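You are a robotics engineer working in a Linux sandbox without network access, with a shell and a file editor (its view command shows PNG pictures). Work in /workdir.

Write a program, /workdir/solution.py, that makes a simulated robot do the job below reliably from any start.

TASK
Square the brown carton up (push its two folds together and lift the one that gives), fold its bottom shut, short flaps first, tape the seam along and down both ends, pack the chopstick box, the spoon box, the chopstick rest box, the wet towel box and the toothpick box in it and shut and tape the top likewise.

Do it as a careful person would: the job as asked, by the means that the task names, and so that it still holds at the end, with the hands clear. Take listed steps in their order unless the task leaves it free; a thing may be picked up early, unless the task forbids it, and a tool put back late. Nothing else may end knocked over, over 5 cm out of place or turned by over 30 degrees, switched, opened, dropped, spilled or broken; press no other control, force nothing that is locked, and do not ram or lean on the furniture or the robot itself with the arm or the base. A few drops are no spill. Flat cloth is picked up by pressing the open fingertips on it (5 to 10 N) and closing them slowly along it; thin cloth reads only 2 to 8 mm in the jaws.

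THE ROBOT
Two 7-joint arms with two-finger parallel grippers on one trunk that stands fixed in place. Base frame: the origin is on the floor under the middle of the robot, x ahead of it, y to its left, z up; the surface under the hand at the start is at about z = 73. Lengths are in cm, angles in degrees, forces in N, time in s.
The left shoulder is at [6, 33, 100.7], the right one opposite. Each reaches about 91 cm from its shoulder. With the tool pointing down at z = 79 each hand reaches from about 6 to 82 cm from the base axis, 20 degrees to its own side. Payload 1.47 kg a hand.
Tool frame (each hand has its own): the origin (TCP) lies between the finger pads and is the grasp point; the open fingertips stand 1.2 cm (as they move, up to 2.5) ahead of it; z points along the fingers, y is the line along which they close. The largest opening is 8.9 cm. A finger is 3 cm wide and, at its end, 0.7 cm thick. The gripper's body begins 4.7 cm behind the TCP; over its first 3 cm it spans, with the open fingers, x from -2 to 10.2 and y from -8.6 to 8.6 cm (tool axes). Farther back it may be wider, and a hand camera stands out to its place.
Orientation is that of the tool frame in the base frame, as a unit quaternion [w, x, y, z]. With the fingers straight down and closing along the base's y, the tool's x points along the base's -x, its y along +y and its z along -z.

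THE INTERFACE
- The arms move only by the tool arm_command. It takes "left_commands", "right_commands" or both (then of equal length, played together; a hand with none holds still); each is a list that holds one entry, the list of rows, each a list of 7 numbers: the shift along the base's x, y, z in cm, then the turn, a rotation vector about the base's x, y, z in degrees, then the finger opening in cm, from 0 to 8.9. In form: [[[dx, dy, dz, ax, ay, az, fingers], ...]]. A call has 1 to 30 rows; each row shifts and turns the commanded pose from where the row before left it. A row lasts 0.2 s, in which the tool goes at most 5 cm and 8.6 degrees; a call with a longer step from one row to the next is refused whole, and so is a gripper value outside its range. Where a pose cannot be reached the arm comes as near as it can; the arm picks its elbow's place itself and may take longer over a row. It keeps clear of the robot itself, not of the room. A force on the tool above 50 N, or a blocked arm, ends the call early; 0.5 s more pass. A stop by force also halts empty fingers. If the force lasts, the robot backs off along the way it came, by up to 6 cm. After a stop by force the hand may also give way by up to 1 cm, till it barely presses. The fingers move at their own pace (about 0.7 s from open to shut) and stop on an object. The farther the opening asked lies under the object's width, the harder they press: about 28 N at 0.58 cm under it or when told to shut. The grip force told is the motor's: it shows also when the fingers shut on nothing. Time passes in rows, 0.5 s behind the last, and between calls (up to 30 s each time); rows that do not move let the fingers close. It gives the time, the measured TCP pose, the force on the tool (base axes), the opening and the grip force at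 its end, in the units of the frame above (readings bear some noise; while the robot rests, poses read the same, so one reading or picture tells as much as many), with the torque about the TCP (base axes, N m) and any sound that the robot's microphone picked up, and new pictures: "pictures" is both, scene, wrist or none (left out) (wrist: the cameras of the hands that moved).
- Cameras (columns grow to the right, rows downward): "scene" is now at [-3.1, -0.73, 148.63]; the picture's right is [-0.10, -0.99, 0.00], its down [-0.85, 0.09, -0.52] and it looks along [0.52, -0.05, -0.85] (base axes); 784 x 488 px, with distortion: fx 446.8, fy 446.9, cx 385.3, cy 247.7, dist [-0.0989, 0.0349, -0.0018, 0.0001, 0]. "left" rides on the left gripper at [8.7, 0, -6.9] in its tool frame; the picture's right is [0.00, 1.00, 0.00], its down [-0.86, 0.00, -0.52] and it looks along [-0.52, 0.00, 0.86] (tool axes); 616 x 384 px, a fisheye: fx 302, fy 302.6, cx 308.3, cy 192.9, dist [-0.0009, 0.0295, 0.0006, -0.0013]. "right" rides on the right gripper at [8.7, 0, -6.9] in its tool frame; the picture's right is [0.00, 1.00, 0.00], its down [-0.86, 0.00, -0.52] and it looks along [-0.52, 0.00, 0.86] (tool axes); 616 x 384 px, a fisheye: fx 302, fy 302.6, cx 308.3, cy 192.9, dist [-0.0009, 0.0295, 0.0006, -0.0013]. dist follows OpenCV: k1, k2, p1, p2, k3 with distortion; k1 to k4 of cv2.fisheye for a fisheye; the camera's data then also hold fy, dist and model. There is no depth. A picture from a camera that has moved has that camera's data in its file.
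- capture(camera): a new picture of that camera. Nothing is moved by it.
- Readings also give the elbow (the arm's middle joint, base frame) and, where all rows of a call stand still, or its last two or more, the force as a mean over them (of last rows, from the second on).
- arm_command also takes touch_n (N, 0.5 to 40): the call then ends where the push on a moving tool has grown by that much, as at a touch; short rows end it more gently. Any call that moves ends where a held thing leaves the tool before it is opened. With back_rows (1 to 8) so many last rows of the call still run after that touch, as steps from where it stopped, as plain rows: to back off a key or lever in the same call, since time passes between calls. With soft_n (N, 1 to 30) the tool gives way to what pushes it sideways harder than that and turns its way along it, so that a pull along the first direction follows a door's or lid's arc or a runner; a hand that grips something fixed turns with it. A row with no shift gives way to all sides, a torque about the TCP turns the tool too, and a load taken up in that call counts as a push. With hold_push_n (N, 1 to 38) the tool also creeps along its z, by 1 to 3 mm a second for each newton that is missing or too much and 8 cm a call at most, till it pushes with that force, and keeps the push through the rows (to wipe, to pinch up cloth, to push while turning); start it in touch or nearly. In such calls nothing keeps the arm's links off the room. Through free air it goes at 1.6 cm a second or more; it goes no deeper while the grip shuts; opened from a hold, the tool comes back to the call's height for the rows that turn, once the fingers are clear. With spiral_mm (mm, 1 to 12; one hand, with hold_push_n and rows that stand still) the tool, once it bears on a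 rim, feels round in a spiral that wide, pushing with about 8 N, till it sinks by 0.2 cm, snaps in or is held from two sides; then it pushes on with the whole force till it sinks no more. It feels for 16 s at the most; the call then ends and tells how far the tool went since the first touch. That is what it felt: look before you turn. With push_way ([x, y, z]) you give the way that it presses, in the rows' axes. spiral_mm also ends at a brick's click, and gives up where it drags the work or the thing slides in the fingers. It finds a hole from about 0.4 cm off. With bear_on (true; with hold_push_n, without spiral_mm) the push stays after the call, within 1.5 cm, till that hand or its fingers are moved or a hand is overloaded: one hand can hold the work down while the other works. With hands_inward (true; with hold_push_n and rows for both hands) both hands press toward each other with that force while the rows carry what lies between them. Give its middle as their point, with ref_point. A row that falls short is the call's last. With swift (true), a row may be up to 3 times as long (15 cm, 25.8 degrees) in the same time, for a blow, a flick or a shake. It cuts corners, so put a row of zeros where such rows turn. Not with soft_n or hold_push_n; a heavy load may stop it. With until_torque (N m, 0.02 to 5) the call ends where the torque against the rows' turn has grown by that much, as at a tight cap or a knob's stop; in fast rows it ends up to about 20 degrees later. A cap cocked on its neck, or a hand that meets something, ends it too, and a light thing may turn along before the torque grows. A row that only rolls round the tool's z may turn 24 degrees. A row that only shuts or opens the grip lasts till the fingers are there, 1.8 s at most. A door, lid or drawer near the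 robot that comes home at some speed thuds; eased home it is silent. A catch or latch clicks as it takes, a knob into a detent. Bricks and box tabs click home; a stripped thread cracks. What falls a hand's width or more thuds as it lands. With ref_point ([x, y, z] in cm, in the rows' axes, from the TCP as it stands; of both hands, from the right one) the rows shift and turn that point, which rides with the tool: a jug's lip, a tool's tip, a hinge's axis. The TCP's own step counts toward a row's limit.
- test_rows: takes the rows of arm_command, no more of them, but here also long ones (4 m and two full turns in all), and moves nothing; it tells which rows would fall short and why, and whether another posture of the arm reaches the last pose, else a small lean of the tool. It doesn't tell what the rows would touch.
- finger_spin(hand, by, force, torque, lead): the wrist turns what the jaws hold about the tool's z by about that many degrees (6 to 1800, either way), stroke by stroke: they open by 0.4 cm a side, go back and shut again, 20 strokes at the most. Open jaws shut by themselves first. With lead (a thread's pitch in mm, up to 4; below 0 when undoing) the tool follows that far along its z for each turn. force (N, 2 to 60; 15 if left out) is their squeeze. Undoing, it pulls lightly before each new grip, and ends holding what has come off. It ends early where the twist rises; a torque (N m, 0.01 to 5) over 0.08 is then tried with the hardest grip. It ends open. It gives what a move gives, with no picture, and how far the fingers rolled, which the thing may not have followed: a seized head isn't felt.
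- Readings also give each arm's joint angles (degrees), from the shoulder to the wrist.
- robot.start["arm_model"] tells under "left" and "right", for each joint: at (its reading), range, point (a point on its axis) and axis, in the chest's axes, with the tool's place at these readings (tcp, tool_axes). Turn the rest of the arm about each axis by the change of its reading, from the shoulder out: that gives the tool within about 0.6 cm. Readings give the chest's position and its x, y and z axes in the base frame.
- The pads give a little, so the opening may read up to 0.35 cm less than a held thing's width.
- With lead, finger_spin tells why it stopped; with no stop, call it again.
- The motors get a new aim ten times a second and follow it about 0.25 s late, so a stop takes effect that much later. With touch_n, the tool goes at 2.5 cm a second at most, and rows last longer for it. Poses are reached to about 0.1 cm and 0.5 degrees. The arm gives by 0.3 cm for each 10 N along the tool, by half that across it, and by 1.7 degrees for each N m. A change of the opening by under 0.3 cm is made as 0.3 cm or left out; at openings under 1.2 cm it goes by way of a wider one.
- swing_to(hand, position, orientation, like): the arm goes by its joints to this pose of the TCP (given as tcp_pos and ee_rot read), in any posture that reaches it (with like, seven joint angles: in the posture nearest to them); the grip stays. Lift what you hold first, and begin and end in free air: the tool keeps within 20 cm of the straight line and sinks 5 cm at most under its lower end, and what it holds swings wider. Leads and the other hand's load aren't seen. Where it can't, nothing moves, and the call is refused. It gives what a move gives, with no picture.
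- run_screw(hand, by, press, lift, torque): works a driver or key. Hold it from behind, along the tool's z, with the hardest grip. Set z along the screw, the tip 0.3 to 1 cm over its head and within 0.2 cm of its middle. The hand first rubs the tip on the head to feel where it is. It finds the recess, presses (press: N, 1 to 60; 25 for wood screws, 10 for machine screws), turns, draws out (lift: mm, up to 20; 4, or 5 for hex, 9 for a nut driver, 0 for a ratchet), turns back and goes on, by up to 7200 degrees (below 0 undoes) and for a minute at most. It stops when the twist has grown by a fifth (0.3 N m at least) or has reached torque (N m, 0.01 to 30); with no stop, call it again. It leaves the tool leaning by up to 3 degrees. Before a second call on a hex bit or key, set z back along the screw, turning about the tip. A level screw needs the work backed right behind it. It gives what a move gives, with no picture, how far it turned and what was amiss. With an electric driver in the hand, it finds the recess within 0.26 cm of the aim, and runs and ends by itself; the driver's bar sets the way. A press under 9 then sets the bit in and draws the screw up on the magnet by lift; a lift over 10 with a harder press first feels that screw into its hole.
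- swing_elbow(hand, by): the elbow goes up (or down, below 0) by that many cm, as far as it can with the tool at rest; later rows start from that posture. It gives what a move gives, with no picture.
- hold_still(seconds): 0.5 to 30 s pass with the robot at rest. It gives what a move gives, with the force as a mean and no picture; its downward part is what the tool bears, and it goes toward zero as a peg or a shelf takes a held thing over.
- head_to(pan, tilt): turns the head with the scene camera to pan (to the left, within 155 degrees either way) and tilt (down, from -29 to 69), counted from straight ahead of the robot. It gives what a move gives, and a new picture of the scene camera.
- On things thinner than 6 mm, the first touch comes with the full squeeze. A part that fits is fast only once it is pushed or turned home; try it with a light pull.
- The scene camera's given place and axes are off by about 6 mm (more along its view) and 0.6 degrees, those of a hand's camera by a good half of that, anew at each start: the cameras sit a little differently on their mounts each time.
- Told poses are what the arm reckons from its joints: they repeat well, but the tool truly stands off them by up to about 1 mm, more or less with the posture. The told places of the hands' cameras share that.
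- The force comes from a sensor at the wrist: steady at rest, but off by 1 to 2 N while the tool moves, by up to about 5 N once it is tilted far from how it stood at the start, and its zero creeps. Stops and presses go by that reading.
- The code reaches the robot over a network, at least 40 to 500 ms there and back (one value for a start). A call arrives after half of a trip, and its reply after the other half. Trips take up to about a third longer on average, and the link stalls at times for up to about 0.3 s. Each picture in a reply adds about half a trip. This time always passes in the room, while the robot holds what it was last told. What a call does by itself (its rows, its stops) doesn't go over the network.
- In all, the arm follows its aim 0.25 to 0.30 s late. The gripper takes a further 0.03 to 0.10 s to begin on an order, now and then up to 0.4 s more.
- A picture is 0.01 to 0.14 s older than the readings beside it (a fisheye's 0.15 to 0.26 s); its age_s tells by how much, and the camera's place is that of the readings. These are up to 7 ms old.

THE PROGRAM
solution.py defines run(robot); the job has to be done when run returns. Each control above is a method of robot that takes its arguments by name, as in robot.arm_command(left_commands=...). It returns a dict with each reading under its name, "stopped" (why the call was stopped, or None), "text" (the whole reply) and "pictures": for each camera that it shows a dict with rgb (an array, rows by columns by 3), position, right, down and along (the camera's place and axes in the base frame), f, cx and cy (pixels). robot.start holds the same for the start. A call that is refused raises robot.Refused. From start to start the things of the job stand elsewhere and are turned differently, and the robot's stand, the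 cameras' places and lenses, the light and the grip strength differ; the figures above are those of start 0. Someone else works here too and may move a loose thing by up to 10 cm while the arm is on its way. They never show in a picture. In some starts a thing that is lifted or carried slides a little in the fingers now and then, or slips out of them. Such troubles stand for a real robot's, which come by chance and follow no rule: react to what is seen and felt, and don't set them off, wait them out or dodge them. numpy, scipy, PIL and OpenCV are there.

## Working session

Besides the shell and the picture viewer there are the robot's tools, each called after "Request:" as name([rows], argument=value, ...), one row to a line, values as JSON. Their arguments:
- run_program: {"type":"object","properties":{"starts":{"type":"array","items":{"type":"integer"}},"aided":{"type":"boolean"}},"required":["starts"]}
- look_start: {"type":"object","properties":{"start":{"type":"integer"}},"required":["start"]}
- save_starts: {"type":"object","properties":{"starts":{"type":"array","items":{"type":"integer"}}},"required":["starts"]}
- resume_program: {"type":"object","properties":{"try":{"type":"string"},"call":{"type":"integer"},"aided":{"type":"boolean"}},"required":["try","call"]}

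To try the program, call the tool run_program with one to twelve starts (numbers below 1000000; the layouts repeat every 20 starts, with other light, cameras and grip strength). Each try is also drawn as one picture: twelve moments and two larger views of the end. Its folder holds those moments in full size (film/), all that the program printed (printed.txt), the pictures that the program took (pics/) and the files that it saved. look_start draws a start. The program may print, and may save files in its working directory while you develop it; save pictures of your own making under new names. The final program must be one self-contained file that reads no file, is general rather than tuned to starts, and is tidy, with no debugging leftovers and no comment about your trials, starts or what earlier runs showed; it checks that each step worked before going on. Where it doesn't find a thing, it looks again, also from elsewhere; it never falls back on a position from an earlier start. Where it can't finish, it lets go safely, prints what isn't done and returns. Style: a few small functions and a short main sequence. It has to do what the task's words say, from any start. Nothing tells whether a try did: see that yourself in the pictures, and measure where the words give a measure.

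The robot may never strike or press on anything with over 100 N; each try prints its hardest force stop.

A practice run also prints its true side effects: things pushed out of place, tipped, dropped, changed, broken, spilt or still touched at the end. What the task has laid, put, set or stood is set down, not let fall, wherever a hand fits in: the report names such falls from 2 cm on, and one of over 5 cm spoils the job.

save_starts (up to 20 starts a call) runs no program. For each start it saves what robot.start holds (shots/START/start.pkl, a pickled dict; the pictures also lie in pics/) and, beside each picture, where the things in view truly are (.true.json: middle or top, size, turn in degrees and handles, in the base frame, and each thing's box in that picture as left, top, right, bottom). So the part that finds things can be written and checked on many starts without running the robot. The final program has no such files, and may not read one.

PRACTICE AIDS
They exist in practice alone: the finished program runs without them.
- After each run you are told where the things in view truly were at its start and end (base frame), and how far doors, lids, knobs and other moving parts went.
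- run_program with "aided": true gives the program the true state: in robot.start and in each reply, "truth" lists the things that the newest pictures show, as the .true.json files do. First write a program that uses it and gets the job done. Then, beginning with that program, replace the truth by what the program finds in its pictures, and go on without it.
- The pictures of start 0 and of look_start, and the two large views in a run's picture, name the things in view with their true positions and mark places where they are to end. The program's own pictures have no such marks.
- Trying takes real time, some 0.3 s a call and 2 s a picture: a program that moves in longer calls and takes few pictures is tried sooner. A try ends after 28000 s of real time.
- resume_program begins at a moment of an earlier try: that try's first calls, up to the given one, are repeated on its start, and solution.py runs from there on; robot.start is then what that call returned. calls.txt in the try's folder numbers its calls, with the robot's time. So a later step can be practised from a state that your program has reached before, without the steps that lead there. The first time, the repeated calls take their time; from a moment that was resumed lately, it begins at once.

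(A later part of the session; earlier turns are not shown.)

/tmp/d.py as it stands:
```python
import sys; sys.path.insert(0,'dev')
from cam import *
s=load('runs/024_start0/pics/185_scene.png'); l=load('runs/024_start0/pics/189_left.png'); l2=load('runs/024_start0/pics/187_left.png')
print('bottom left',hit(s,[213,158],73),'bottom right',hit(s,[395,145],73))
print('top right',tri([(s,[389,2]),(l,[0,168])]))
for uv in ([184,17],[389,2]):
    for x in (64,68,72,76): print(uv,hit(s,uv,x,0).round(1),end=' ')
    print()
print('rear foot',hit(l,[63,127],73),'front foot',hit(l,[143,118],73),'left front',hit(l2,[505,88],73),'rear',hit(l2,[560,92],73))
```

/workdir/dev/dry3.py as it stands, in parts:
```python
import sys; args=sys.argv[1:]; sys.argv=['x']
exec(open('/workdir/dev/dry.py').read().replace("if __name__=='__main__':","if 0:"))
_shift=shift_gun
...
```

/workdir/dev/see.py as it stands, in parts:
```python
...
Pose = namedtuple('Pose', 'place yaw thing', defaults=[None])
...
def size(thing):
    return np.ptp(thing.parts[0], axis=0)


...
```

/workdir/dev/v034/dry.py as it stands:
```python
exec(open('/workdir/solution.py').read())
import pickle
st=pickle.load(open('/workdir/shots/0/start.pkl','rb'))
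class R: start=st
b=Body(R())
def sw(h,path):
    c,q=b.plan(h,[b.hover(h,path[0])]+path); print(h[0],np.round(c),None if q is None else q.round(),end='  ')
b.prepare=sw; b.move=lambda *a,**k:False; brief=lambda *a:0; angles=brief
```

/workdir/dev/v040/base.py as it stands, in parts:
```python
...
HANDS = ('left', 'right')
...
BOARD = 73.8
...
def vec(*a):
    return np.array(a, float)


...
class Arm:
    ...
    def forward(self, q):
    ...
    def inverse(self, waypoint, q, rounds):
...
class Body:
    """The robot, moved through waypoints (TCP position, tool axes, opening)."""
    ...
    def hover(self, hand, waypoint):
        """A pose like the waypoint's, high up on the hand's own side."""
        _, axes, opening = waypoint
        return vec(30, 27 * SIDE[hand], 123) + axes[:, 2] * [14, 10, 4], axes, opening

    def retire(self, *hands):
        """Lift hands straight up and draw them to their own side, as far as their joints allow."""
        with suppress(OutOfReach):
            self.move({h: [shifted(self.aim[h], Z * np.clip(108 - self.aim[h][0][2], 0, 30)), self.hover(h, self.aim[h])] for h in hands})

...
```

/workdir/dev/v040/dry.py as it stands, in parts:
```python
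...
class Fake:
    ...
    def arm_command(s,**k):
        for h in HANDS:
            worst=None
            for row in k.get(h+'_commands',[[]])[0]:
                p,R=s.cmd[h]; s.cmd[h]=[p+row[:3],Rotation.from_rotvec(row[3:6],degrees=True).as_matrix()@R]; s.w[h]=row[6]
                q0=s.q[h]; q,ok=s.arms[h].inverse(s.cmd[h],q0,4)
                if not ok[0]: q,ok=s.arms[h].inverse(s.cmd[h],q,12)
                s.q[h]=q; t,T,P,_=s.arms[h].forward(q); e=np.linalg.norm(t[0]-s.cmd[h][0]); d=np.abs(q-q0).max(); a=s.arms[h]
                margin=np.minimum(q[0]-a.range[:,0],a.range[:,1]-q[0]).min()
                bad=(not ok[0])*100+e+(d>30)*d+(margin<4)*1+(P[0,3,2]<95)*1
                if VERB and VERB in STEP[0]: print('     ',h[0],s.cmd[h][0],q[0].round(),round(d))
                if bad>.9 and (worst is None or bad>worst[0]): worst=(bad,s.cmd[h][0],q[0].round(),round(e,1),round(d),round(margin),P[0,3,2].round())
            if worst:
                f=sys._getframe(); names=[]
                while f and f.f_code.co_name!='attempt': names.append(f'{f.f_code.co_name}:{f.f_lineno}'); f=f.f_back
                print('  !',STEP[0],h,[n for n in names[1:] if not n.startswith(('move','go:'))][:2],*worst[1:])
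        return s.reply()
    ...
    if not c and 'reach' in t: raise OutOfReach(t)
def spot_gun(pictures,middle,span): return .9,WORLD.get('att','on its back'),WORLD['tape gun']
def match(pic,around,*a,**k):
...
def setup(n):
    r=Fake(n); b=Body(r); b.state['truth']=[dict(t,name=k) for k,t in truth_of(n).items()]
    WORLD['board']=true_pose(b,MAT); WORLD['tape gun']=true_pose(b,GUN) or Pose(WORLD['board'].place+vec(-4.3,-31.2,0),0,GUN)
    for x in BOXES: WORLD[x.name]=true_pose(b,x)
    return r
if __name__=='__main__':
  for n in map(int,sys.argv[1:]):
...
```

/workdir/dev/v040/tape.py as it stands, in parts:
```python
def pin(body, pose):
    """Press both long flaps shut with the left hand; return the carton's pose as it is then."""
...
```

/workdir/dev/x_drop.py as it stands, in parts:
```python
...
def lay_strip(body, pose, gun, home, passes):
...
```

```bash
cd /workdir && grep -h 'find MAT' runs/04[025]_start{98,78,61,41,45,80,79,74,68}/printed.txt | cut -c1-60; cat > dev/dry4.py <<'EOF'
import sys; args=sys.argv[1:]; sys.argv=['x']
exec(open('/workdir/dev/dry.py').read().replace("if __name__=='__main__':","if 0:").replace("print('  !'","0 and print('  !'"))
def dbg(b,tag,*a):
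    if tag=='swing': SW[a[0]]=a[2]
SW={}; GAP=[]
def spine(arm,q):
    t,T,P,A=arm.forward(q); pts=np.r_[P[0],[t[0]-T[0][:,2]*4.7]]
    return np.concatenate([np.linspace(a,b,8) for a,b in zip(pts[1:],pts[2:])])
def gap(r):
    L,R=[spine(r.arms[h],r.q[h]) for h in HANDS]; d=np.linalg.norm(L[:,None]-R,axis=2); i,j=np.unravel_index(d.argmin(),d.shape)
    return d.min(),i/8+2,j/8+2
_ac=Fake.arm_command
def ac(s,**k):
    n=len(k.get('left_commands',k.get('right_commands'))[0])
    for i in range(n):
        r=_ac(s,**{h+'_commands':[k[h+'_commands'][0][i:i+1]] for h in HANDS if h+'_commands' in k})
        GAP.append((*gap(s),s.cmd['left'][0].round(),s.cmd['right'][0].round(),s.q['left'][0].round(),s.q['right'][0].round()))
    return r
Fake.arm_command=ac
def case(n,x,y,shape,rq=None):
    r=setup(n); body=Body(r); body.retire(*HANDS); home=WORLD['tape gun']; pose=Pose(vec(x,y,BOARD),1.1*y,shape)
    pin(body,pose); GAP.clear()
    if rq is not None:
        _p=body.plan; body.plan=lambda h,p,s=180: (0,body.arms[h].inverse(body.hover(h,p[0]),np.array([rq],float),30)[0][0]) if h=='right' else _p(h,p,s)
    try: lay_strip(body,pose,home,home,[])
    except Trouble as t: print(t)
    g=min(GAP,key=lambda g:g[0]); print(n,x,y,size(shape)[2],'gap %.1f L%.1f R%.1f'%g[:3],*g[3:5],'J1,J3',g[5][[0,2]],g[6][[0,2]],'start',SW['right'][[0,2]])
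if args: exec(args[0])
EOF
cd dev; python3 dry4.py "
case(18,60.2,0,HALF_SHUT,[36,-49,-9,125,-18,83,27]); case(18,57.6,0,HALF_SHUT,[24,-48,-4,125,-11,81,21]); case(1,59.9,0,HALF_SHUT,[14,-48,1,125,-5,80,15])
for n,x,y in ((18,60,0),(3,53,0),(8,46,0),(6,53,5.5),(13,52.5,-7),(19,48,-5.7),(11,48,3)):
  for sh in (HALF_SHUT,SHUT): case(n,x,y,sh)
" 2>&1 | tail -20
```

```text
    3 find MAT [67.   6.5] 0 q 0.44 err None
    4 find MAT [63.5  2.5] 0 q 0.37 err None
    2 find MAT [66.   0.5] 0 q 0.50 err None
    3 find MAT [66.   1.5] 0 q 0.45 err None
    4 find MAT [46.5  2.5] 0 q 0.41 err None
    4 find MAT [46.5  2.5] 0 q 0.41 err None
    4 find MAT [46.5  2.5] 0 q 0.41 err None
    3 find MAT [43.5 -1. ] 0 q 0.42 err None
    3 find MAT [ 41.  -10.5] 0 q 0.55 err None
    4 find MAT [49.   9.5] 0 q 0.39 err None
    3 find MAT [39.  3.] 0 q 0.41 err None
18 60.2 0 18.7 gap 9.8 L4.2 R5.8 [60. -3. 96.] [ 60.  22. 106.] J1,J3 [20. 22.] [61. -3.] start [36. -9.]
18 57.6 0 18.7 gap 11.6 L4.2 R5.5 [58. -3. 96.] [ 57.  22. 106.] J1,J3 [20. 23.] [49. 17.] start [24. -4.]
1 59.9 0 18.7 gap 10.4 L4.2 R4.9 [60. -3. 96.] [ 60.  22. 106.] J1,J3 [21. 21.] [44. 23.] start [14.  1.]
18 60 0 18.7 gap 10.2 L4.2 R5.5 [60. -3. 96.] [ 60.  22. 106.] J1,J3 [21. 22.] [50. 14.] start [24. -4.]
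18 60 0 10.3 gap 13.3 L4.4 R4.8 [60. -3. 87.] [60. 22. 98.] J1,J3 [14. 29.] [49. 15.] start [18. -1.]
3 53 0 18.7 gap 12.8 L7.9 R6.5 [ 37.  27. 120.] [ 53.  25. 110.] J1,J3 [-9. 12.] [45. 34.] start [8. 4.]
3 53 0 10.3 gap 14.1 L7.5 R7.9 [53.  8. 89.] [ 53.  -1. 103.] J1,J3 [ 3. 19.] [38. 14.] start [14.  1.]
8 46 0 18.7 gap 13.2 L7.9 R7.4 [ 37.  27. 120.] [ 46.  25. 110.] J1,J3 [8. 4.] [52. 30.] start [24. -3.]
8 46 0 10.3 gap 14.1 L7.5 R7.9 [46.  8. 89.] [ 46.  -1. 103.] J1,J3 [15. 10.] [ 8. 53.] start [-0.  8.]
6 53 5.5 18.7 gap 12.3 L7.9 R6.8 [ 37.  28. 120.] [ 50.  26. 111.] J1,J3 [1. 8.] [47. 29.] start [23. -3.]
6 53 5.5 10.3 gap 14.1 L7.5 R7.9 [52. 13. 89.] [ 53.   5. 103.] J1,J3 [9. 7.] [38. 17.] start [24. -4.]
13 52.5 -7 18.7 gap 11.3 L4.4 R4.8 [ 52. -10.  96.] [ 55.  15. 106.] J1,J3 [24. 29.] [28. 44.] start [-0.  8.]
13 52.5 -7 10.3 gap 13.4 L4.5 R4.6 [ 52. -10.  87.] [55. 15. 98.] J1,J3 [22. 29.] [28. 44.] start [-16.  15.]
19 48 -5.7 18.7 gap 13.6 L4.4 R6.1 [48. -9. 96.] [ 50.  16. 106.] J1,J3 [12. 43.] [-64. 114.] start [-9. 12.]
19 48 -5.7 10.3 gap 14.1 L7.5 R7.9 [49.  2. 89.] [ 48.  -6. 103.] J1,J3 [17. 12.] [ 4. 51.] start [-13.  14.]
11 48 3 18.7 gap 12.8 L7.9 R7.2 [ 37.  27. 120.] [ 46.  24. 111.] J1,J3 [5. 6.] [47. 32.] start [24. -4.]
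11 48 3 10.3 gap 14.1 L7.5 R7.9 [48. 11. 89.] [ 48.   2. 103.] J1,J3 [12.  9.] [11. 49.] start [3. 6.]
```

```bash
cd /workdir; wc -l dev/*.py solution.py; cat dev/mk.sh; cat dev/base.py
```

```text
   256 dev/base.py
   174 dev/base_old.py
    39 dev/cam.py
    18 dev/caps.py
    66 dev/dbg.py
    76 dev/dry.py
    16 dev/dry2.py
    23 dev/dry3.py
    28 dev/dry4.py
    29 dev/e1.py
    14 dev/e2.py
    25 dev/e3.py
    24 dev/ev.py
   109 dev/find.py
    37 dev/flip.py
    55 dev/fold.py
   126 dev/gun.py
    31 dev/k1.py
    42 dev/kin.py
    23 dev/lk.py
    60 dev/m.py
    13 dev/mont.py
    99 dev/pack.py
    30 dev/s1.py
    51 dev/s2.py
   189 dev/see.py
    83 dev/see_old.py
    20 dev/show.py
    70 dev/square.py
    28 dev/t1.py
    17 dev/t2.py
   116 dev/tape.py
     8 dev/truth.py
    28 dev/vt.py
    45 dev/x_drop.py
    16 dev/x_room.py
    19 dev/x_sag.py
     7 dev/x_sq.py
  1184 solution.py
  3294 total
cd /workdir/dev; cat base.py see.py dbg.py find.py square.py flip.py fold.py gun.py tape.py pack.py m.py $1 > ${OUT:-../solution.py}; echo "run = quiet(run)" >> ${OUT:-../solution.py}
import re
from collections import namedtuple
from contextlib import suppress
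from functools import lru_cache

import cv2
import numpy as np
from scipy.spatial.transform import Rotation

X, Y, Z = np.eye(3)
HANDS = ('left', 'right')
SIDE = {'left': 1, 'right': -1}
BOARD = 73.8
SHOULDER = {hand: np.array([6, 33 * side, 100.7]) for hand, side in SIDE.items()}


class Trouble(Exception):
    """A step did not work."""


class OutOfReach(Trouble):
    """An arm cannot take a pose."""


def vec(*a):
    return np.array(a, float)


def unit(v):
    return np.asarray(v, float) / np.linalg.norm(v)


def sin(a):
    return np.sin(np.radians(a))


def cos(a):
    return np.cos(np.radians(a))


def rot(axis, angle):
    return Rotation.from_rotvec(angle * unit(axis), degrees=True).as_matrix()


def frame(along, camera):
    """Tool axes with the fingers along one direction and the hand camera toward another."""
    z = unit(along)
    x = unit(camera - z * (camera @ z))
    return np.column_stack([x, np.cross(z, x), z])


def reach(opening):
    """How far the fingertips stand ahead of the TCP."""
    return np.sqrt(30.25 - (opening / 2 - .81) ** 2) - 2.97


def tips(point, axes, opening, x=0, y=0):
    """Waypoint that brings the spot (x, y) of the fingertips' plane to a point."""
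    return point - axes @ vec(x, y, reach(opening)), axes, opening


def shifted(waypoint, shift):
    return (waypoint[0] + shift, *waypoint[1:])


def leg(start, end):
    """Shift and rotation vector from one waypoint to another."""
    return end[0] - start[0], Rotation.from_matrix(end[1] @ start[1].T).as_rotvec(degrees=True)


def require(condition, trouble):
    if not condition:
        raise Trouble(trouble)


class Arm:
    """Kinematics of one arm, for choosing postures."""

    def __init__(self, start, hand):
        model, chest = start['arm_model'][hand], vec(*start['chest position'])
        self.at, self.range = np.array(model['at']), np.array(model['range'])
        self.points, self.axes = model['point'] + chest, [unit(a) for a in model['axis']]
        self.tcp, self.tool = model['tcp'] + chest, np.transpose(model['tool_axes'])

    def forward(self, q):
        turn, shift, points, axes = np.tile(np.eye(3), (len(q), 1, 1)), np.zeros((len(q), 3)), [], []
        for point, axis, angle in zip(self.points, self.axes, (q - self.at).T):
            points.append(turn @ point + shift)
            axes.append(turn @ axis)
            k, a = np.cross(np.eye(3), axis), angle[:, None, None]
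            turn = turn @ (np.eye(3) + sin(a) * k + (1 - cos(a)) * (k @ k))
            shift = points[-1] - turn @ point
        return turn @ self.tcp + shift, turn @ self.tool, np.stack(points, 1), np.stack(axes, 1)

    def inverse(self, waypoint, q, rounds):
        low, high = self.range[:, 0] + 2, self.range[:, 1] - 2
        for _ in range(rounds):
            tcp, tool, points, axes = self.forward(q)
            miss = np.c_[waypoint[0] - tcp, 20 * Rotation.from_matrix(waypoint[1] @ tool.transpose(0, 2, 1)).as_rotvec()]
            jac = np.concatenate([np.cross(axes, tcp[:, None] - points), 20 * axes], 2)
            free = jac * np.clip(np.minimum(q - low, high - q) / 20, .05, 1)[..., None]
            step = np.degrees(free @ np.linalg.solve(jac.transpose(0, 2, 1) @ free + .5 * np.eye(6), miss[..., None]))[..., 0]
            q = np.clip(q + step * np.minimum(1, 20 / (np.abs(step).max(1, keepdims=True) + 1e-9)), low, high)
        return q, np.linalg.norm(miss, axis=1) < .2

    def plan(self, path, now, swivel):
        """Cost and first joint angles of the most comfortable way through the waypoints; the third joint should stay within swivel."""
        q = vec(0, 10, 0, 110, 0, 20, 0) + np.random.default_rng(0).uniform(-1, 1, (90, 7)) * [70, 40, 50, 40, 170, 90, 170]
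        ways = np.zeros((len(q), 0, 7))
        for i, waypoint in enumerate(path):
            q, ok = self.inverse(waypoint, q, 15 if i else 40)
            if not ok.any():
                return np.inf, None
            q, ways = q[ok], np.concatenate([ways, q[:, None]], 1)[ok]
        height = self.forward(ways.reshape(-1, 7))[2][..., 2].reshape(ways.shape).min(1)
        margin = np.minimum(ways - self.range[:, 0], self.range[:, 1] - ways).min((1, 2))
        cost = (25 - np.minimum(margin, 25) + np.abs(ways).max(1) @ [.03, 0, .03, 0, .04, 0, 0]
                + .1 * np.abs(np.diff(ways, axis=1)).max((1, 2), initial=0) + .005 * np.abs(ways[:, 0] - now).sum(1)
                + np.maximum(0, 108 - height[:, 3]) + 2 * np.maximum(0, 90 - height[:, 5])
                + 3 * np.maximum(0, np.abs(ways[..., 2]).max(1) - swivel))
        return cost.min(), ways[cost.argmin(), 0]


class Body:
    """The robot, moved through waypoints (TCP position, tool axes, opening)."""

    def __init__(self, robot):
        self.robot, self.state, self.heard, self.seen, self.failures = robot, dict(robot.start), '', {}, 0
        self.arms = {h: Arm(robot.start, h) for h in HANDS}
        self.mount = {h: np.zeros(3) for h in HANDS}
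        self.aim = {h: (*self.pose(h), min(self.state[h + '_width'], 8.9)) for h in HANDS}

    def call(self, control, **arguments):
        try:
            reply = control(**arguments)
        except self.robot.Refused as refusal:
            raise Trouble(refusal) from refusal
        self.state.update(reply)
        self.heard += str(reply.get('heard') or '')
        return reply

    def pose(self, hand):
        return vec(*self.state[hand + '_tcp_pos']), Rotation.from_quat(np.roll(self.state[hand + '_ee_rot'], -1)).as_matrix()

    def force(self, hand):
        return vec(*self.state[hand + '_contact_force'])

    def look(self, camera):
        if camera in HANDS:
            self.wait(.5)
        picture = self.call(self.robot.capture, camera=camera)['pictures'][camera]
        error = self.pose(camera)[1] @ self.mount[camera] if camera in HANDS else 0
        self.seen[camera] = {**picture, 'position': vec(*picture['position']) + error, 'rgb': balanced(picture)}
        return self.seen[camera]

    def wait(self, seconds):
        self.call(self.robot.hold_still, seconds=seconds)

    def grip(self, hand, opening):
        """Move the fingers alone; tell how wide they stand."""
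        self.go(hand, *[(*self.aim[hand][:2], opening)] * 3)
        return self.state[hand + '_width']

    def hover(self, hand, waypoint):
        """A pose like the waypoint's, high up on the hand's own side."""
        _, axes, opening = waypoint
        return vec(30, 27 * SIDE[hand], 123) + axes[:, 2] * [14, 10, 4], axes, opening

    def retire(self, *hands):
        """Lift hands straight up and draw them to their own side, as far as their joints allow."""
        with suppress(OutOfReach):
            self.move({h: [shifted(self.aim[h], Z * np.clip(108 - self.aim[h][0][2], 0, 30)), self.hover(h, self.aim[h])] for h in hands})

    def holds(self, hand):
        return self.state[hand + '_width'] > self.aim[hand][2] + 1

    def let_go(self):
        """Set down whatever the hands hold, right where they are, and retire them."""
        for hand in filter(self.holds, HANDS):
            with suppress(Trouble):
                self.nudge(hand, Z * (BOARD - self.aim[hand][0][2]), step=.5, touch_n=5)
            self.grip(hand, self.state[hand + '_width'] + 1.5)
        self.retire(*HANDS)

    def plan(self, hand, path, swivel=180):
        return self.arms[hand].plan([self.hover(hand, path[0])] + path, self.state[hand + '_joint angles'], swivel)

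    def prepare(self, hand, path, swivel=180):
        """From a retired pose, swing the arm into a posture that suits all of the waypoints."""
        cost, joints = self.plan(hand, path, swivel)
        dbg(self, 'swing', hand, round(cost, 1), None if joints is None else joints.round())
        if joints is None:
            raise OutOfReach(f'the {hand} hand cannot reach its work')
        places, axes = self.arms[hand].forward(np.linspace(self.state[hand + '_joint angles'], joints, 9)[1:])[:2]
        try:
            self.call(self.robot.swing_to, hand=hand, position=places[-1].tolist(), like=joints.tolist(),
                      orientation=np.roll(Rotation.from_matrix(axes[-1]).as_quat(), 1).tolist())
            self.aim[hand] = (*self.pose(hand), self.aim[hand][2])
        except Trouble:
            dbg(self, 'REFUSED')
            self.go(hand, *[(place, turn, self.aim[hand][2]) for place, turn in zip(places, axes)])

    def move(self, ways, step=4.5, turn=8, holding=False, **options):
        """Lead the hands through their waypoints in step with each other; tell whether a touch ended it."""
        poses, last = [], self.aim
        for stage in zip(*ways.values()):
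            legs = {h: leg(last[h], w) for h, w in zip(ways, stage)}
            n = int(np.ceil(max(.1, *(max(np.linalg.norm(d) / step, np.linalg.norm(r) / turn) for d, r in legs.values()))))
            poses += [{h: (last[h][0] + d * k / n, Rotation.from_rotvec(r * k / n, degrees=True).as_matrix() @ last[h][1], w[2])
                       for (h, (d, r)), w in zip(legs.items(), stage)} for k in range(1, n + 1)]
            last = poses[-1]
        while poses:
            batch, poses = poses[:30], poses[30:]
            rows = {h + '_commands': [[np.r_[(*leg(a[h], b[h]), b[h][2])].tolist() for a, b in zip([self.aim] + batch, batch)]] for h in ways}
            stopped = self.call(self.robot.arm_command, **rows, **options)['stopped']
            if not stopped:
                self.aim.update(batch[-1])
                self.check_arrival(ways)
                continue
            row = min(int((re.findall(r'row (\d+)', stopped) or [len(batch)])[0]), len(batch)) - 1
            self.aim.update({h: (*self.pose(h), batch[row][h][2]) for h in ways})
            if 'as much as was asked' in stopped:
                return True
            dbg(self, 'STOP', stopped[:90])
            if 'left the tool' not in stopped or holding:
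                raise Trouble(stopped)
            return self.move({h: [p[h] for p in batch[row:] + poses] for h in ways}, step + .01, turn + .01, **options)
        return False

    def check_arrival(self, hands):
        for hand in hands:
            shift, turn = map(np.linalg.norm, leg(self.pose(hand), self.aim[hand]))
            if max(shift, turn / 4) > 2.2 + .15 * np.linalg.norm(self.force(hand)):
                dbg(self, 'SHORT', self.aim[hand][0], shift, turn, self.state[hand + '_joint angles'], self.state['text'][:400])
                self.aim[hand] = (*self.pose(hand), self.aim[hand][2])
                raise OutOfReach(f'the {hand} hand fell short of its aim')

    def go(self, hand, *way, **options):
        return self.move({hand: way}, **options)

    def nudge(self, hand, shift, **options):
        return self.go(hand, shifted(self.aim[hand], shift), **options)

    def press(self, hand, way, force, stiffness=25, most=2, rest=0):
        """Creep along a direction until the hand pushes that hard; tell how far it went."""
        gone = 0
        for _ in range(10):
            missing = force + (self.force(hand) - rest) @ way
            step = min(missing / stiffness, most - gone)
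            if abs(missing) < .1 * force + .3 or abs(step) < .01:
                break
            gone += step
            self.nudge(hand, way * step, step=.3)
        dbg(self, 'press', hand, force, force - missing, gone)
        require(missing < .45 * force, f'the {hand} hand feels nothing to press on')
        return gone
```

```bash
cd /workdir; cat dev/pack.py dev/tape.py dev/m.py
```

```text
def straddle(body, hand, grip, width):
    """Lower the jaws round a box; where they meet a neighbour, spread them against it and try narrower. Tell whether they got down."""
    place, axes, _ = grip
    for spare, aside in ((1.8, 0), (1, 0), (.8, .4), (.8, -.4), (1, 0)):
        down = place + axes[:, 1] * aside, axes, width + spare
        body.go(hand, *[shifted(down, Z * (body.aim[hand][0][2] + .5 - place[2]))] * 3)
        dbg(body, 'straddle', spare, aside)
        if not body.go(hand, down, step=.6, touch_n=4):
            return True
        body.grip(hand, width + 3.6)
    return False


def make_room(body, hand, spot, pose):
    """Push a box lengthwise away from its neighbours, if possible toward the free place beside the carton."""
    along, axes = rot(Z, spot.yaw)[:, 0], body.aim[hand][1]
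    for way in sorted((along, -along), key=lambda way: way @ (spot.place - pose.place - Y * 26 * SIDE[hand])):
        behind = tips(spot.place - way * (size(spot.thing)[0] / 2 + 2.5) + Z * 1.2, axes, 0)
        body.nudge(hand, Z * 5)
        if not body.go(hand, *[shifted(behind, Z * 5)] * 3, behind, step=.6, touch_n=4):
            body.nudge(hand, way * 7, step=.6, touch_n=10)
            dbg(body, 'room')
            return


def stow(body, spot, slot, pose):
    """Set a box down lengthwise in the open carton, then push it to a long wall if its slot says so."""
    box, hand = spot.thing, 'left' if spot.place[1] > pose.place[1] else 'right'
    (along, across, floor, wall), (length, width, height) = slot, size(box)
    hold, aside, turn = .7 if length > 20 else height - 1.8, min(0, 5 - abs(along)), 90 if along <= 0 else -90

    def grip(spot, up, opening=0):
        outward = (spot.place - SHOULDER[hand]) * [1, 1, 0]
        lean = np.interp(np.linalg.norm(outward), [17, 25, 68, 84], [-14, 0, 0, 38])
        axes = rot(np.cross(outward, Z), lean) @ frame(-Z, rot(Z, spot.yaw)[:, 0])
        inward = unit(outward) * lean * max(0, up - 6) / 20
        return tips(spot.place - inward + Z * (hold + up), axes, width, x=aside)[:2] + (opening,)

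    def inside(up, opening=0, shift=0, pitch=0):
        axes = rot(Z, pose.yaw) @ rot(Z, turn) @ frame(-Z, X) @ rot(Y, pitch)
        return tips(pose.place + rot(Z, pose.yaw) @ vec(across, along + shift, up + hold), axes, width, x=aside)[:2] + (opening,)

    def pusher(out, up):
        axes = rot(Z, pose.yaw) @ frame(X * out - Z * 15, Y * turn)
        return tips(pose.place + rot(Z, pose.yaw) @ vec(out, along, floor + up), axes, 0, x=aside)

    def carry(spot):
        halfway = (grip(spot, 23)[0] + entry[0][0]) / 2, rot(Z, (spot.yaw + pose.yaw + turn) / 2) @ frame(-Z, X), 0
        return [grip(spot, 6), grip(spot, 23), halfway, entry[0]]

    def way(spot):
        return [viewpoints(hand, spot)[0], grip(spot, 0), *carry(spot), inside(floor)]

    def cost(spot):
        camera = np.abs(spot.place + rot(Z, spot.yaw)[:, 0] * 10 - pose.place)
        return body.plan(hand, way(spot))[0] + 50 * (camera[0] < 13 and camera[1] < 16)

    steps = [(26, 1.2, 25), (20, 1.2, 25), (12, .1, 25)] if length > 20 else [(22, -along / 2, 0), (9, -along / 2, 0)]
    entry = [inside(up, 0, shift, pitch) for up, shift, pitch in (*steps, (8, 0, 0))]
    spot = min(spot, spot._replace(yaw=spot.yaw % 360 - 180), key=cost)
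    body.prepare(hand, way(spot))
    spot = approach(body, hand, spot, lambda spot: [grip(spot, up, width + 1.8) for up in (16, 5.5)])
    if not straddle(body, hand, grip(spot, 0), width):
        make_room(body, hand, spot, pose)
        raise Trouble(f'something was in the way of the {box.name}')
    try:
        require(height - .6 < body.grip(hand, 0) < width + .6, f'the {box.name} is not in the jaws')
        dbg(body, 'grip')
        body.go(hand, grip(spot, 4), step=1, holding=True)
        body.go(hand, *carry(spot), step=3, holding=True)
        dbg(body, 'box', box.name, hand)
        body.go(hand, *entry[1:], inside(-.5), step=.5, turn=3, touch_n=4, holding=True)
        level = body.aim[hand][0][2] - inside(0)[0][2]
        dbg(body, 'set down', level - floor)
        if level + height > 9.8:
            body.go(hand, *[w for w in entry[::-1] if w[0][2] > body.aim[hand][0][2]], *carry(spot)[::-1], step=3, holding=True)
            body.go(hand, grip(spot, -1), step=.5, touch_n=4)
            raise Trouble(f'the {box.name} does not go in')
    finally:
        body.grip(hand, width + .7)
    body.nudge(hand, Z * 3.4, step=1)
    if wall and level < floor + 1.5:
        behind, end = across - wall * (1.5 + width / 2), wall * (7.7 - width)
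        body.go(hand, *[pusher(behind, height + 1.5)] * 3, pusher(behind, 1.4), pusher(end, 1.4), pusher(0, 4), step=.7)
        dbg(body, 'pushed')
    body.go(hand, inside(23, body.aim[hand][2], -along / 2))
    dbg(body, 'box', box.name, hand)
    body.retire(hand)


def pack(body, box, slot, guess, board, areas):
    """Bring a box into the carton, unless it has slipped in; areas notes how much of its colour showed there each time."""
    pose = measure(body, guess)
    areas.append(showing(body.seen['right'], box.colour, pose._replace(thing=carton(16, 5, 23))).sum())
    dbg(body, 'area', box.name, areas)
    if areas[-1] < areas[0] + 10:
        stow(body, find(body, board._replace(thing=box), .5, HANDS, span=(24, 58), turns=range(-90, 90, 6)), slot, pose)


def pin(body, pose):
    """Press both long flaps shut with the left hand; return the carton's pose as it is then."""
    def fork(up):
        return tips(on_rim(pose)(7, 0, up + .6), leaning('left', pose, 25, Y), np.interp(up, [.5, 3], [8, 8.9]))

    body.prepare('left', [fork(14), fork(0)])
    body.go('left', fork(14), fork(7))
    body.go('left', fork(3), fork(.5), step=1)
    gone = body.press('left', -Z, 22)
    dbg(body, 'angles')
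    pinned = measure(body, pose)
    require(gone > .5 and np.linalg.norm(pinned.place - pose.place) < 2, 'the long flaps do not lie flat')
    return pinned


def rolling(pose, place, up, tilt=0, shift=0):
    """Waypoint that brings the gun's roller so far along and above the seam; shift moves the roller in the tool's frame."""
    axes = rot(Z, pose.yaw) @ rot(X, -tilt) @ frame(X, -Z)
    return on_rim(pose)(place, 0, up) - axes @ (vec(18.25, 3.35, 0) + shift), axes, 0


def tape(body, pose, shift):
    """Roll one strip up the right end, along the seam and down the left end, the left hand holding the carton."""
    rim, along = on_rim(pose), rot(Z, pose.yaw)[:, 1]

    def roller(place, up, tilt=0):
        return rolling(pose, place, up, tilt, shift)

    def roll(*way):
        blocked = body.go('right', *way, holding=True, step=.8, turn=4, touch_n=14)
        dbg(body, 'roll', body.pose('right')[0] + body.pose('right')[1] @ (vec(18.25, 3.35, 0) + shift) - rim(0, 0, 0), body.heard)
        require(not blocked and 'rip' in body.heard, 'the tape does not take')
        body.heard = ''

    def finger(place, out, up, lean=0):
        return tips(rim(place, out, up), rot(Z, pose.yaw) @ frame(X * sin(lean) - Z * cos(lean), X), 0)

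    over, back = [finger(42, 5, 25, 30), finger(22, 8, 29, 40), finger(0, 4, 24, 20), finger(-3, 0, 3)], []
    try:
        body.go('right', roller(-14.8, -6, -25), step=2, holding=True)
        dbg(body, 'gun')
        rest, body.heard = body.force('right'), ''
        wall = -14.8 + body.press('right', along, 6.5, 7, 4, rest)
        roll(roller(wall, 0, -25))
        body.go('right', roller(-13.1, 1.3, -15), roller(-12.2, 2.1, 5), roller(-11.2, 2, 15), step=1, turn=4, holding=True)
        level = 2
        for place, tilt in ((-7, 15), (-2, 15), (4, 30), (10, 50)):
            level -= body.press('right', -Z, 7.5, 25 - tilt / 4, 2.5, rest)
            if place == 4:
                body.go('left', shifted(body.aim['left'], Z * 3), shifted(body.aim['left'], Z * 12 + along * 12), over[0])
            roll(roller(place, level, tilt))
        back = over[::-1]
        body.go('left', *over[1:], finger(-3, 0, 1.2))
        body.press('left', -Z, 18, most=2.5)
        level -= body.press('right', -Z, 7, 12, 1.2, rest)
        corner = [roller(place, level + up, 60) for place, up in ((13.6, .3), (14.5, -.9), (14.4, -2))]
        body.go('right', roller(12.4, level, 55), *corner, step=.7, turn=4, holding=True)
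        wall = 14.4 - body.press('right', -along, 6, 10, 3.2, rest)
        dbg(body, 'corner', body.heard)
        roll(roller(wall, -6, 60))
        dbg(body, 'gun')
    finally:
        with suppress(OutOfReach):
            body.nudge('right', along * np.sign((body.aim['right'][0] - pose.place) @ along) * 2 + Z, step=1)
        body.go('left', *back)
        body.retire('left')
        with suppress(OutOfReach):
            body.nudge('right', Z * 10)
        body.go('right', roller(-5, 6, 10), roller(-20, 4))


def taped(body, pose):
    """Look at the carton from either end: does tape show all along the seam and down both end walls?"""
    rim, views, ratios = on_rim(pose), {}, []
    for hand, side in SIDE.items():
        axes = rot(Z, pose.yaw) @ rot(X, -30 * side) @ frame(X * sin(23) - Z * cos(23), X)
        views[hand] = [(rim(27 * side, 0, 21) - axes @ vec(8.7, 0, -6.9), axes, 8.9)]
        body.prepare(hand, views[hand])
    body.move(views)
    for hand, side in SIDE.items():
        lane = [(place, .3) for place in range(1, 12, 2)] + [(12.1, -1), (12.1, -3)]
        spots = np.array([[rim(place * side, across, up) for across in (-5.5, -1, 1, 5.5)] for place, up in lane])
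        picture = body.look(hand)
        red, _, blue = cv2.split(cv2.remap(blur(picture['rgb'], 2), pixels(picture, spots), None, cv2.INTER_LINEAR) + 1)
        ratios.append((blue / red)[:, 1:3].mean(1) / (blue / red)[:, ::3].mean(1))
        dbg(body, 'inspect', pose, ratios[-1])
    body.retire(*HANDS)
    return np.max(ratios) < .85


def lay_strip(body, pose, gun, home, passes):
    """Take the gun, tape the pinned carton and put the gun back; each new strip is aimed a little differently."""
    work = [rolling(pose, *stage) for stage in ((-20, 4), (-12, 2, -15), (0, 1, 20), (13, -6, 60))]
    seat = take_gun(body, gun, pose, work)
    try:
        body.go('right', rolling(pose, -16.5, -6, -25), step=2, holding=True)
        slide = (roller_in_hand(body) - seat) * [1, 0, 1]
        dbg(body, 'slide', slide)
        require(np.linalg.norm(slide) < 2.3, 'the tape gun has slid in the jaws')
        passes.append(False)
        tape(body, pose, slide + Z * (-.2, .3, .9)[len(passes) % 3])
        passes[-1] = True
    finally:
        if body.holds('right'):
            put_gun(body, home, pose)


def seal(body, guess, board, home, passes):
    """Tape the seam until the strip is seen to be whole; passes notes which strips were heard to be laid from end to end."""
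    while True:
        gun, pose = tidy_gun(body, board, home, guess), measure(body, guess)
        if passes and (taped(body, pose) or sum(passes) > 1):
            return
        lay_strip(body, pin(body, pose), gun, home, passes)


# Where each box is set down (along the carton, across it and above the board) and the long wall it is then pushed to, if any.
SLOTS = [(0, .2, .8, 1), (4.2, -.9, .8, -1), (-5.2, 0, .8, 0), (-4.6, 0, 3.8, 0), (6.5, .4, .8, 0)]
TRIES = 8


def attempt(body, step, *args):
    """Run a step, each of which begins by looking, until it has worked."""
    for failures in range(TRIES):
        body.failures = failures
        try:
            return step(body, *args)
        except Trouble as trouble:
            print(f'{step.__name__}: {trouble}')
            dbg(body, 'angles')
            with suppress(Trouble):
                body.let_go()
    raise Trouble(f'{step.__name__} failed {TRIES} times')


def look_round(body):
    """Find the board and the gun's own place."""
    body.retire(*HANDS)
    board = find(body, Pose(vec(50, 0, BOARD), 0, MAT), span=(25, 25))
    home = find_gun(body, board, board)[1]
    with suppress(Trouble):
        home = calibrate(body, home)
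    body.retire('right')
    return board, home


def steps(board, home):
    """The steps of the job, each with its name and arguments."""
    def at(shape):
        place = np.clip(vec(53, 0, BOARD), board.place - [7, 6, 0], board.place + [7.5, 5, 0])
        return Pose(place, 1.1 * place[1], shape)

    return [('squaring the carton', square, board),
            ('standing it bottom up', flip, Pose(board.place + Y * 4, 0, TUBE), at(STANDING)),
            ('folding the bottom', fold, at(STANDING), HALF_SHUT),
            ('taping the bottom', seal, at(HALF_SHUT), board, home, []),
            ('laying it on its side', flip, at(HALF_SHUT), at(LYING)),
            ('standing it upright', flip, at(LYING), at(HALF_SHUT)),
            *[(f'packing the {box.name}', pack, box, slot, at(HALF_SHUT), board, []) for box, slot in zip(BOXES, SLOTS)],
            ('folding the top', fold, at(HALF_SHUT), SHUT),
            ('taping the top and putting the gun back', seal, at(SHUT), board, home, [])]


def run(robot):
    body, todo = Body(robot), [('the whole job',)]
    try:
        todo = steps(*attempt(body, look_round))
        while todo:
            attempt(body, *todo[0][1:])
            todo.pop(0)
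        dbg(body, 'angles')
        print('The carton is packed and taped.')
    except Trouble as trouble:
        print(f'Stopped, as {trouble}. Not done:', ', '.join(step[0] for step in todo))
```

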